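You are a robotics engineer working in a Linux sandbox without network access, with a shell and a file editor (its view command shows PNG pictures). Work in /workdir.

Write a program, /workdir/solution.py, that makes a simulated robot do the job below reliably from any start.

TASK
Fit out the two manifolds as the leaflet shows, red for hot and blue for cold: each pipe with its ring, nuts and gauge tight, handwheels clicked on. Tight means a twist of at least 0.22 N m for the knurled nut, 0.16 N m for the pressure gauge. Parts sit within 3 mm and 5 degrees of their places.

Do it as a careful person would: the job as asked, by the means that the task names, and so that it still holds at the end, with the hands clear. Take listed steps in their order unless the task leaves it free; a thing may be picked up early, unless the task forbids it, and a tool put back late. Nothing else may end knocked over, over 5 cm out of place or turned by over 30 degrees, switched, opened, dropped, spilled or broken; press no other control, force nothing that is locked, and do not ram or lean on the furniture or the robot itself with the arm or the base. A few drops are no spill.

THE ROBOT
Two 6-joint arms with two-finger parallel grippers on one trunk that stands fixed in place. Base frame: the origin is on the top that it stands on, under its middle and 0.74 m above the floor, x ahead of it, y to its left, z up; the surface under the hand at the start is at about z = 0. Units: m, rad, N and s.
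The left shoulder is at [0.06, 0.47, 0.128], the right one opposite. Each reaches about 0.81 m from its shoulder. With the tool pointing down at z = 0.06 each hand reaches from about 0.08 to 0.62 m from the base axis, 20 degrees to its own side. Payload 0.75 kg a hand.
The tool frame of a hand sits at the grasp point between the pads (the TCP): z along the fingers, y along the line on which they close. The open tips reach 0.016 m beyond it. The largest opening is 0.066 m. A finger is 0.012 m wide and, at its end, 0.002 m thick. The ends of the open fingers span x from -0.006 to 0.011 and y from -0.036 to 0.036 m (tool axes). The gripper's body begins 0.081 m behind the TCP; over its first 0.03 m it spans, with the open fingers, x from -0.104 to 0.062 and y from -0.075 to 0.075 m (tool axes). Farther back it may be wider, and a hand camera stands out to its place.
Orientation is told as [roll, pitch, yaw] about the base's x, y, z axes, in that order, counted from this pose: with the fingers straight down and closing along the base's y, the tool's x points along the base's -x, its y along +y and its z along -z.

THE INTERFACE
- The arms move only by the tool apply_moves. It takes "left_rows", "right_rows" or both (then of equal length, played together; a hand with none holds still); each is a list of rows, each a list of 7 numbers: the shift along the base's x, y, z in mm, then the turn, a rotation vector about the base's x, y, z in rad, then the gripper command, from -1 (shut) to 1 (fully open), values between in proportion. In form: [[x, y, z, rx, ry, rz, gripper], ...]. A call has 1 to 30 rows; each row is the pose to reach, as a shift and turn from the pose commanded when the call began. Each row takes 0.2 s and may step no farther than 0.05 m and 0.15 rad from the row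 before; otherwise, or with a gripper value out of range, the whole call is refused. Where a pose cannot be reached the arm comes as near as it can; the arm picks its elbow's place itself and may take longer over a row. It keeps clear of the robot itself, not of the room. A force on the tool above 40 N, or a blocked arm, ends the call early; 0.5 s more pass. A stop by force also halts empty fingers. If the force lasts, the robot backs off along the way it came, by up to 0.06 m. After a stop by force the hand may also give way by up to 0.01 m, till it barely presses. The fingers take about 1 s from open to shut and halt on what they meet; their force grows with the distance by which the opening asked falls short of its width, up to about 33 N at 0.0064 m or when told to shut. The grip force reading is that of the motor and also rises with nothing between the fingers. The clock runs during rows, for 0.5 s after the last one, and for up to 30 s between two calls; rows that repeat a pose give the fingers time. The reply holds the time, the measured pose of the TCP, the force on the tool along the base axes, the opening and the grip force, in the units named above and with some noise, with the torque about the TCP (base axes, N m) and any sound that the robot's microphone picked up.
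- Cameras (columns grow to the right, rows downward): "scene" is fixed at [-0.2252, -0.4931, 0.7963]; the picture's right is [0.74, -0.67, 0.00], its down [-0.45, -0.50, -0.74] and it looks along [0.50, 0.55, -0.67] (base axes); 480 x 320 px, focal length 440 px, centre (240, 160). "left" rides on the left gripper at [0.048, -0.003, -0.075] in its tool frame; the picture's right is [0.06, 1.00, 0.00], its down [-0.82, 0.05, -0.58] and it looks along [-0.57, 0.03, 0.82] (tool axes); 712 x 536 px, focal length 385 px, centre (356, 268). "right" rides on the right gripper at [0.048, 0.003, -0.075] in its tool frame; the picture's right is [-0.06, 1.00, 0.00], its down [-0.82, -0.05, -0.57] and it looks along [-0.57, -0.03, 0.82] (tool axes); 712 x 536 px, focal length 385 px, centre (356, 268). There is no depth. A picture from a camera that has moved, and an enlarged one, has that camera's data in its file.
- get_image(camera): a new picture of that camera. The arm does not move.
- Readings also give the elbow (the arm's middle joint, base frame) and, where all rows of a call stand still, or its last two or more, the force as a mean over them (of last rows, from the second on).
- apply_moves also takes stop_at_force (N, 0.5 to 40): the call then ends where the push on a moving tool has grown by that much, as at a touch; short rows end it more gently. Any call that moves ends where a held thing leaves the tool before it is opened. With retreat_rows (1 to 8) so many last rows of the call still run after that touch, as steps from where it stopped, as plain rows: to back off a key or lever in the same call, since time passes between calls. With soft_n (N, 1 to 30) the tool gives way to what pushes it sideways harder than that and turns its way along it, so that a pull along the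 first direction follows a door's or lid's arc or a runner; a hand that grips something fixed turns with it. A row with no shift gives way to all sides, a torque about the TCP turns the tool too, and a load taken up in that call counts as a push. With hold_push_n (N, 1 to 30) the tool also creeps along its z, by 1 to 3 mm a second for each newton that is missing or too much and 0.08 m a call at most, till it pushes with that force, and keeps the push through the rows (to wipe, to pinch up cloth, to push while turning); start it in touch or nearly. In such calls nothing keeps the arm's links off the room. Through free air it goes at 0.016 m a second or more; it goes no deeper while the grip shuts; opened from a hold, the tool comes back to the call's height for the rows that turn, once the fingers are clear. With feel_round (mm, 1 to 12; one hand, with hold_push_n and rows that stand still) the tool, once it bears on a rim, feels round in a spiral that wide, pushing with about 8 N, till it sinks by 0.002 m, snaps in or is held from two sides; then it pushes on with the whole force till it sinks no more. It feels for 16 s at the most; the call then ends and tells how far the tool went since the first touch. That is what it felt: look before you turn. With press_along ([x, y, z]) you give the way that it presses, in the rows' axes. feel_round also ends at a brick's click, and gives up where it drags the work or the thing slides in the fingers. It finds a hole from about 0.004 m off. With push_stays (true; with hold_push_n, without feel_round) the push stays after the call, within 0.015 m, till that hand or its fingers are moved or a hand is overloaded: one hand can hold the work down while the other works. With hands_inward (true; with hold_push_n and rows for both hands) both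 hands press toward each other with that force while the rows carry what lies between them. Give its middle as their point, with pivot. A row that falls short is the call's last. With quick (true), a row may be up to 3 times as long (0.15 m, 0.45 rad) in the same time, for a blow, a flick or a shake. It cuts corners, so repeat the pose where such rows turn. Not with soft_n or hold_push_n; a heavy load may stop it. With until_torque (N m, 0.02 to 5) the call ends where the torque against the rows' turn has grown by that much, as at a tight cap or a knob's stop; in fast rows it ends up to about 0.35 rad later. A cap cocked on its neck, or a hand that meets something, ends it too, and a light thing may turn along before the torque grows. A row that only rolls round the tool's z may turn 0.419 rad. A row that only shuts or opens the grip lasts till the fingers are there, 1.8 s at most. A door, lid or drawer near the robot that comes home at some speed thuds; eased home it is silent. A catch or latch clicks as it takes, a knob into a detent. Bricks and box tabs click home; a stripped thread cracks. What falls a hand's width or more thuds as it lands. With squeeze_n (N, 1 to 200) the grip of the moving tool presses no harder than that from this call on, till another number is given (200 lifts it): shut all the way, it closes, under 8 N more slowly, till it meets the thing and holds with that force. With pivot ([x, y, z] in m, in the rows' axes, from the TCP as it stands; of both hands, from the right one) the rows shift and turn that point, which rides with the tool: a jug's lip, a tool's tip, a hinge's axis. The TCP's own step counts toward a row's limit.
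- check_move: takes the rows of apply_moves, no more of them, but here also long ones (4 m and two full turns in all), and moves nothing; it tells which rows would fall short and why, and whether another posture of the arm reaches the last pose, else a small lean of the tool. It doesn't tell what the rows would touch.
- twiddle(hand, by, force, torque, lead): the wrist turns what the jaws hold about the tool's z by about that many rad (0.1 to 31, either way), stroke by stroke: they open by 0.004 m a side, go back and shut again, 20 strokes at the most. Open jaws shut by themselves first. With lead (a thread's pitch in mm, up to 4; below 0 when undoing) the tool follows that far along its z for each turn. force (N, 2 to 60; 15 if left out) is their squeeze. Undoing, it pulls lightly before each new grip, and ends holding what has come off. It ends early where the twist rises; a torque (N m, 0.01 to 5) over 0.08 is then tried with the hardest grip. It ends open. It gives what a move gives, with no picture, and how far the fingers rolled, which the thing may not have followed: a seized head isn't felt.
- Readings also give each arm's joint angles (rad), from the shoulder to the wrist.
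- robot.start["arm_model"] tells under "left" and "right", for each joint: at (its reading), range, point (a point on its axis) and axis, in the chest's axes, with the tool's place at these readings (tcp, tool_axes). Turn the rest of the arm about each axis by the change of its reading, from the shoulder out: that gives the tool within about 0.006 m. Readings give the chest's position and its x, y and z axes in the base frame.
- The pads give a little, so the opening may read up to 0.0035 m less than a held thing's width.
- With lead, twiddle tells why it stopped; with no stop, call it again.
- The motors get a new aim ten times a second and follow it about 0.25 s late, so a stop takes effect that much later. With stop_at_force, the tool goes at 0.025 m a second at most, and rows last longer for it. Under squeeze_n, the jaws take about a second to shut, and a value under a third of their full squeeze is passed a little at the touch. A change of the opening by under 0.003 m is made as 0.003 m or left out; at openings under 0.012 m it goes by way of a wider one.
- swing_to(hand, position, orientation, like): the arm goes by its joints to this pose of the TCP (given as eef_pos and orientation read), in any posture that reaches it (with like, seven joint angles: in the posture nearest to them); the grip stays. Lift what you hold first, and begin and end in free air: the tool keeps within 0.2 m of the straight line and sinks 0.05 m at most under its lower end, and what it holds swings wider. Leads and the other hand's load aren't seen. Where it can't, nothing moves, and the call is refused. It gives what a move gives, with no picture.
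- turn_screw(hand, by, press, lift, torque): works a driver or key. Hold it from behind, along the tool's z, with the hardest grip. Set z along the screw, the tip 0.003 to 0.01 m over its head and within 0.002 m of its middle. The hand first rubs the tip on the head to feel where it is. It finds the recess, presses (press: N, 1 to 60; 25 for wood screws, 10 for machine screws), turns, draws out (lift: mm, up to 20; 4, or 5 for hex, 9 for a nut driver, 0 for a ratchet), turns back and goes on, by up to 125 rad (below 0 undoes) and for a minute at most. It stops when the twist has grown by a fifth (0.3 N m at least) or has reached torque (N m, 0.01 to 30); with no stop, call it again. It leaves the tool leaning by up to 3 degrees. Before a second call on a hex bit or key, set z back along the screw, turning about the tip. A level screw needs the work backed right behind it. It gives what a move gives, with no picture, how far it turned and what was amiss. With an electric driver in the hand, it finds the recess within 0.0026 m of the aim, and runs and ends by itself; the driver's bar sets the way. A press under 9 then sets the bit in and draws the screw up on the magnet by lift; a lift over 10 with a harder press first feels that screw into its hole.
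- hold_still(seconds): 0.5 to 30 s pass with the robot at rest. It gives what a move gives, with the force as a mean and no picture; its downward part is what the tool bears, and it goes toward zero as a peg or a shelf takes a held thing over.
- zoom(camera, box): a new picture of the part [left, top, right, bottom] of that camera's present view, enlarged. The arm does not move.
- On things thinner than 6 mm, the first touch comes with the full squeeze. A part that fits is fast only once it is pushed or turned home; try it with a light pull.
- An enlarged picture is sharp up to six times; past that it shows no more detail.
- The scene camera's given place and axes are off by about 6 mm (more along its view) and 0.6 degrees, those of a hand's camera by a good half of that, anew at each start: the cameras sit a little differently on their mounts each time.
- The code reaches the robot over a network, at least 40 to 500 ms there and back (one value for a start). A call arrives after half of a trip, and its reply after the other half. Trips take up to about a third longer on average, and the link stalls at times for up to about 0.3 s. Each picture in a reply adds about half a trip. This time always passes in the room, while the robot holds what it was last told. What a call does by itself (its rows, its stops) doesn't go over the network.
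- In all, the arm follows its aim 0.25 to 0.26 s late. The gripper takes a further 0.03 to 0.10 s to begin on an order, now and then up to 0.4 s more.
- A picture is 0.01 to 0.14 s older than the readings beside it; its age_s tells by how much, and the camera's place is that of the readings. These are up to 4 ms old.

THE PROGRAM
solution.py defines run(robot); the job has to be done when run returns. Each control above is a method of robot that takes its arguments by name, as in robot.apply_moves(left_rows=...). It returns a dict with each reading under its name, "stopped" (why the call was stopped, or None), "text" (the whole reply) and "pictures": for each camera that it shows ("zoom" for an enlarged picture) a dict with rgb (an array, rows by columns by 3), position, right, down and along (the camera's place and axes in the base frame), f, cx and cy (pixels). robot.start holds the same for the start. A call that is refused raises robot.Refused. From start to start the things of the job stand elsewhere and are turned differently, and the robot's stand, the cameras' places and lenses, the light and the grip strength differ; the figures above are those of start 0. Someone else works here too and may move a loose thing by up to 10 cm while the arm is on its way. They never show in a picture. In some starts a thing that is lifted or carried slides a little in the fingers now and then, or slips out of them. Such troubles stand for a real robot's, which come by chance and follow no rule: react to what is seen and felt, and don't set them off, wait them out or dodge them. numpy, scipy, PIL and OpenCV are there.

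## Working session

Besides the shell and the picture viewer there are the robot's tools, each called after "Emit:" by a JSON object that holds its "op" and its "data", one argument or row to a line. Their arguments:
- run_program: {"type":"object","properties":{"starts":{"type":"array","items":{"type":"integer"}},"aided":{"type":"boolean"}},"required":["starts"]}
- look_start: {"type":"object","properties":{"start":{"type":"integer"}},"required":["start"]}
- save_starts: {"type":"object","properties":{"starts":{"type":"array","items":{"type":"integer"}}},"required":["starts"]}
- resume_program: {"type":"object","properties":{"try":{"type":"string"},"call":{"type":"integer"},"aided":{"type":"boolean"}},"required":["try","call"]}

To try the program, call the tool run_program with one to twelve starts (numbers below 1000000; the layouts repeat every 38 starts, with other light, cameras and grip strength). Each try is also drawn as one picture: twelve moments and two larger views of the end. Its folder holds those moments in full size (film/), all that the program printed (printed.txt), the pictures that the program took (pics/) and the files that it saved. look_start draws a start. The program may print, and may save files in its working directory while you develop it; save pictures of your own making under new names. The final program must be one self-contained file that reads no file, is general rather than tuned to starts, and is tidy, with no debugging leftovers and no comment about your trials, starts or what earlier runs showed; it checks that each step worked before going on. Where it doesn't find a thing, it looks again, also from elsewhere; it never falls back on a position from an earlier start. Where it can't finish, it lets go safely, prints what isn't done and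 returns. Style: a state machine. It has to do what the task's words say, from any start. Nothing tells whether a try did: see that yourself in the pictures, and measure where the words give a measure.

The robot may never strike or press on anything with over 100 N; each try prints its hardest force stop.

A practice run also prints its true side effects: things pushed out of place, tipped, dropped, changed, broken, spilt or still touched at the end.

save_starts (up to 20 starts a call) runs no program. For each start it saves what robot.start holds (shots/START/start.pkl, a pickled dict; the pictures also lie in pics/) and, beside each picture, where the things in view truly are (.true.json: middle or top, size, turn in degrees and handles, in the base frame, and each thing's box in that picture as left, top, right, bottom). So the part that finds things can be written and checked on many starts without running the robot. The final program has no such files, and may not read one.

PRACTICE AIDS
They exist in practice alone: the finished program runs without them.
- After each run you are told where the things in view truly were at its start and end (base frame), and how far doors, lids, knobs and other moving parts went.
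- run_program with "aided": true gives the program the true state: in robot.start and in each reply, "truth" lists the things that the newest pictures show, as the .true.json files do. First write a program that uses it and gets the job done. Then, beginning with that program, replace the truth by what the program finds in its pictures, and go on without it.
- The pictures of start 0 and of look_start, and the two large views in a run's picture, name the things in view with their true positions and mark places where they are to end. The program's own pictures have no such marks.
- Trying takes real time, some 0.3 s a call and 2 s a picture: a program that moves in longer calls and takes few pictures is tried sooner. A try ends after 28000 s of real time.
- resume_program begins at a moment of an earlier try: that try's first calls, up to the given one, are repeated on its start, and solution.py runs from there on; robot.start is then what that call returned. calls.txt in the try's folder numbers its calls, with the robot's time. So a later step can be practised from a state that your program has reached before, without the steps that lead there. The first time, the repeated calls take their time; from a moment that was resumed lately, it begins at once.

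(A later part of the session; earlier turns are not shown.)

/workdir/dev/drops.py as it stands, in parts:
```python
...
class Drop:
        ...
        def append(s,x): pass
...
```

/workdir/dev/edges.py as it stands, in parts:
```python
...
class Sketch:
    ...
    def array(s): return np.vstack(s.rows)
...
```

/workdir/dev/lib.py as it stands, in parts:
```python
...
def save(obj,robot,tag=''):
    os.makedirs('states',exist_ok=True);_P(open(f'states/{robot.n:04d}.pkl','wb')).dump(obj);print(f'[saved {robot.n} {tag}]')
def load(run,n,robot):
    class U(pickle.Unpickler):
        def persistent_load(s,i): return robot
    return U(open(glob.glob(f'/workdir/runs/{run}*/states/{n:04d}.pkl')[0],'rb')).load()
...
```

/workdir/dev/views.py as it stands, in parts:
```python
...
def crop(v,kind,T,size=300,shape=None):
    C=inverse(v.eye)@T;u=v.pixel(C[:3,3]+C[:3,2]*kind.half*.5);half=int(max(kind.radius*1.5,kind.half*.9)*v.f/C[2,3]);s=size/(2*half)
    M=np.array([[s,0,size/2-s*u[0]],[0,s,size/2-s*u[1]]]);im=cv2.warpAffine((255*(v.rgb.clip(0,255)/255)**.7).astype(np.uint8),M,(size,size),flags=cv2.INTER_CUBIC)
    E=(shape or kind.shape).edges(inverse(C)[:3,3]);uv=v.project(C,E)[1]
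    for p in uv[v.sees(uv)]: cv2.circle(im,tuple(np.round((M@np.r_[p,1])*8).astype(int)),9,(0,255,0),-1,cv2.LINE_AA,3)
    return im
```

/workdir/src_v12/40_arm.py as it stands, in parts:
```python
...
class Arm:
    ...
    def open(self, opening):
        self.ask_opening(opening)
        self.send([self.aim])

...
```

View /workdir/v/a.png

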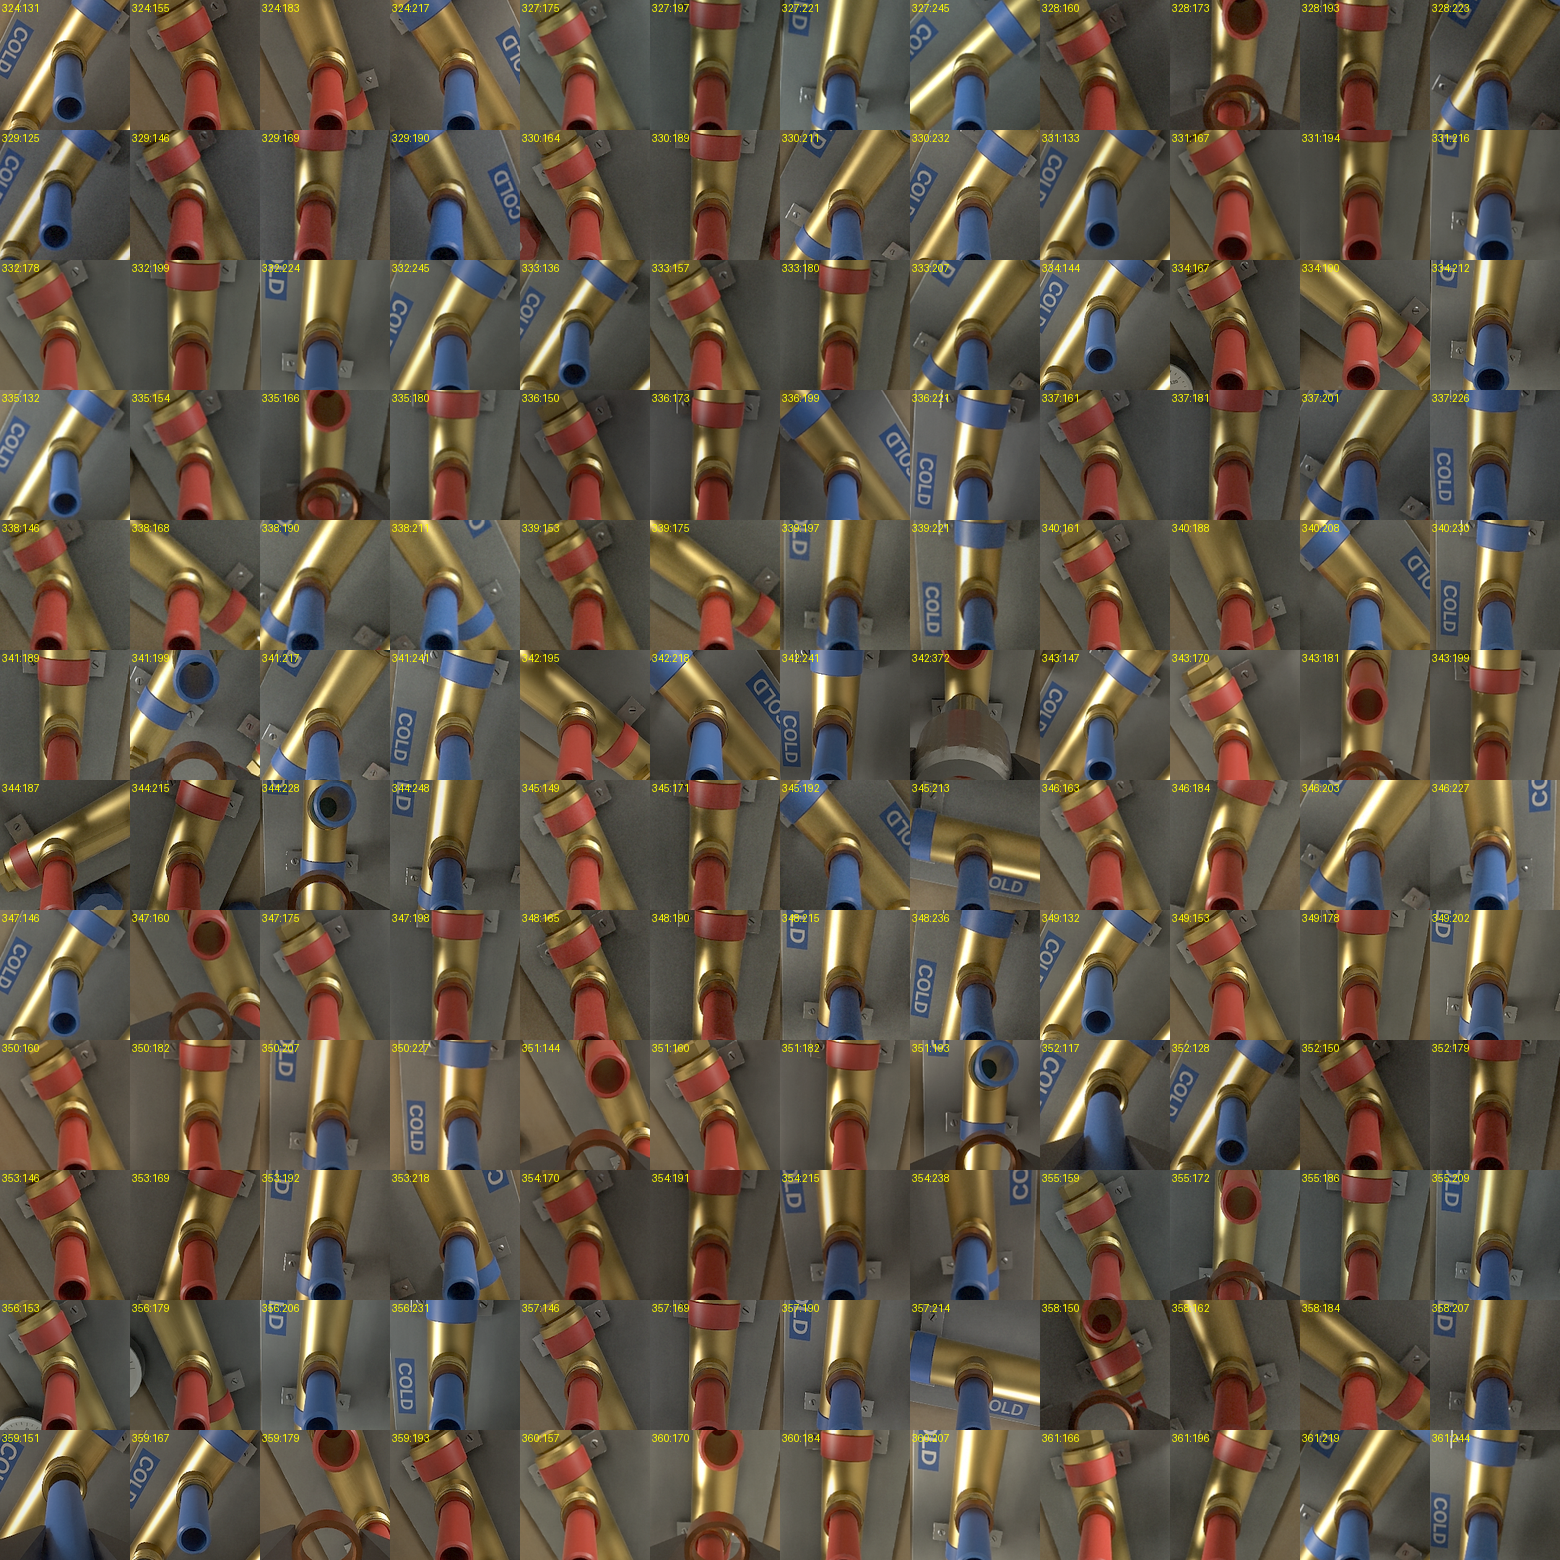

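```bash
cd /workdir; cat > dev/ringsheet.py <<'E'
import glob,json,numpy as np
from PIL import Image,ImageDraw
runs=sorted(glob.glob('/workdir/runs/04[345]_start*'));S=120
sheet=Image.new('RGB',(S*12,S*12))
for k,run in enumerate(runs):
    fs=sorted(glob.glob(run+'/pics/*_left.png'));ns=[int(f.split('/')[-1][:3]) for f in fs];picked=[]
    for i in range(1,len(fs)-1):
        c=json.load(open(fs[i][:-3]+'json'));p=np.array(c['position']);a=np.array(c['along']);d=np.array(c['down'])
        z=.82*a-.58*d;x=-.57*a-.82*d;tcp=p+.075*z-.048*x
        if 10<=ns[i]-ns[i-1]<45 and ns[i+1]-ns[i]<=9 and z[2]<-.97 and .16<tcp[2]<.178 and .22<tcp[0]<.41 and 130<ns[i]<300: picked.append((ns[i],fs[i],tcp))
    if len(picked)!=4: print(run[-3:],[p[0] for p in picked])
    for j,(n,f,t) in enumerate(picked[-4:]):
        im=Image.open(f).convert('RGB').crop((296,100,436,240)).resize((S,S),Image.LANCZOS)
        im=Image.fromarray((255*(np.array(im)/255)**.65).astype(np.uint8));ImageDraw.Draw(im).text((2,2),f'{run[-3:]}:{n}',fill=(255,255,0))
        sheet.paste(im,((k%3*4+j)*S,k//3*S))
sheet.save('/workdir/v/a.png')
E
python dev/ringsheet.py
```

```text
340 [161, 188, 208]
```

View /workdir/v/a.png

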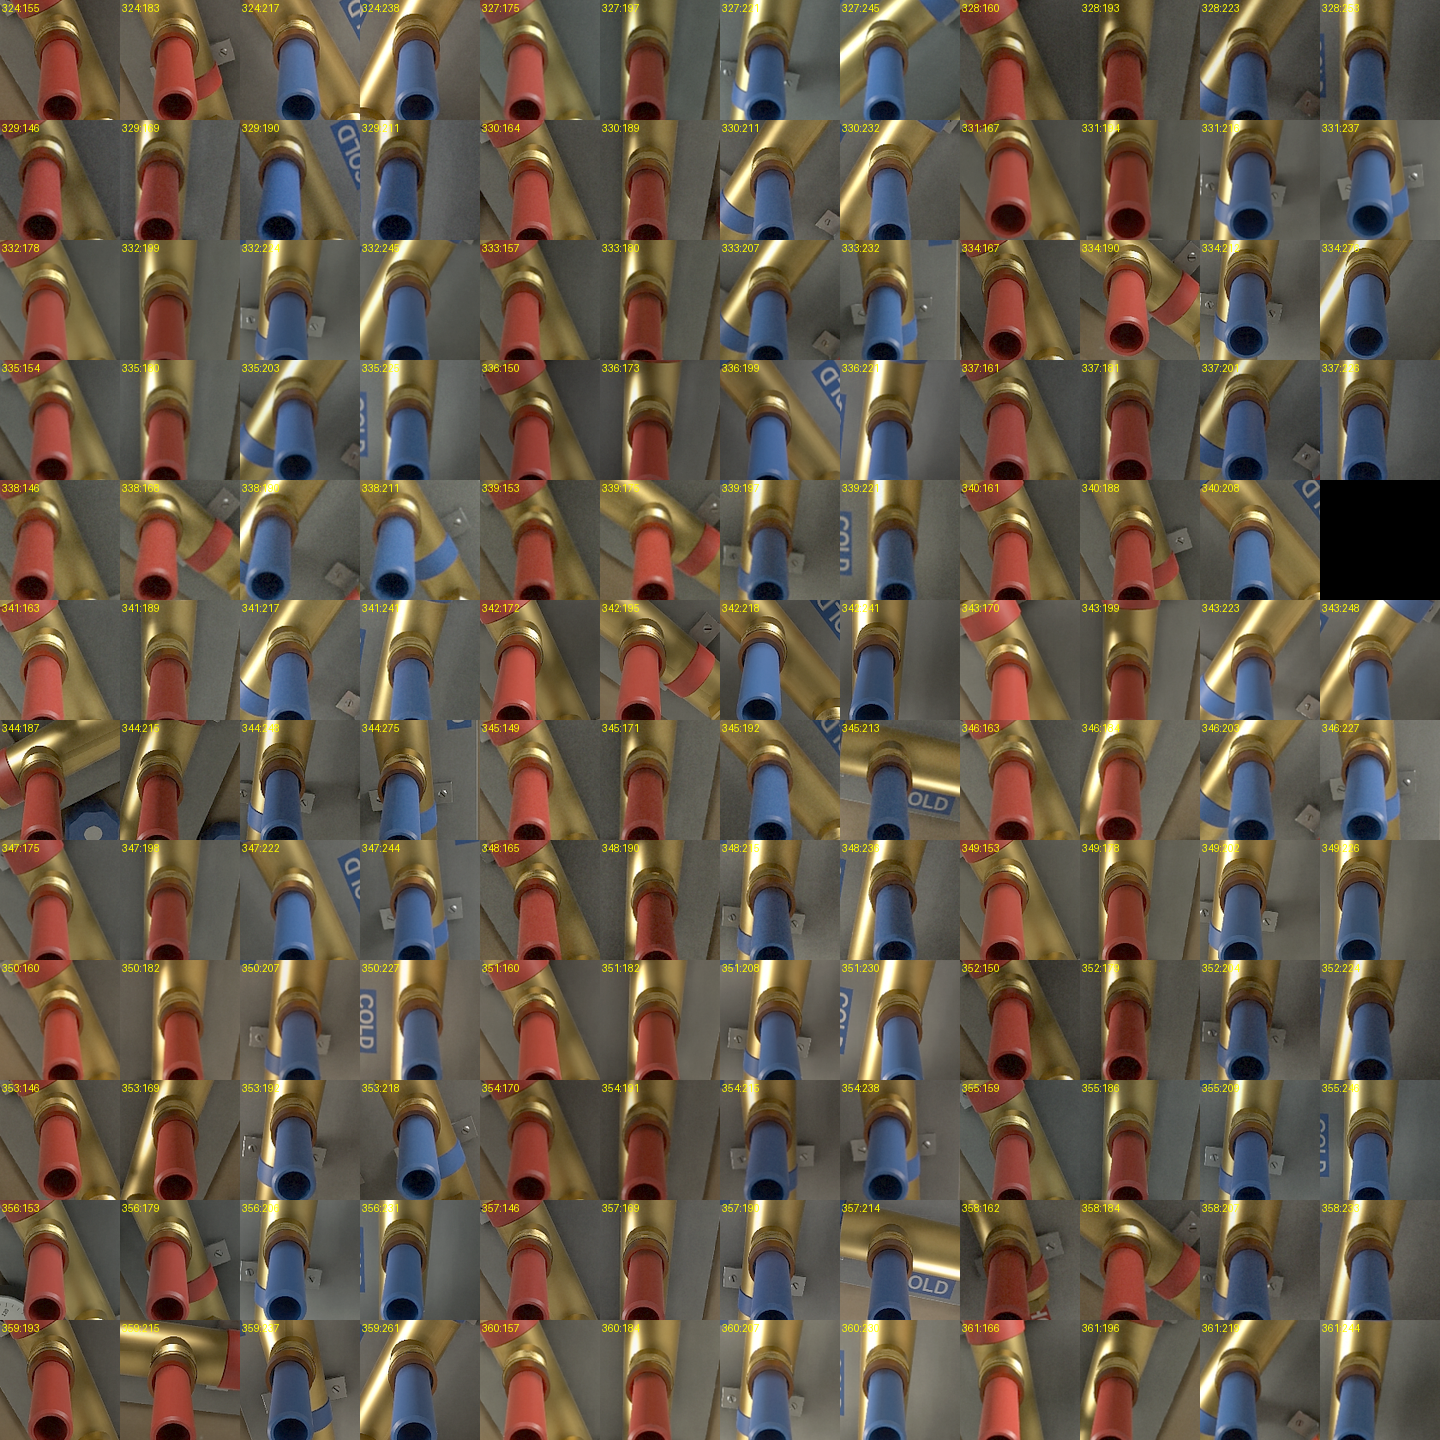

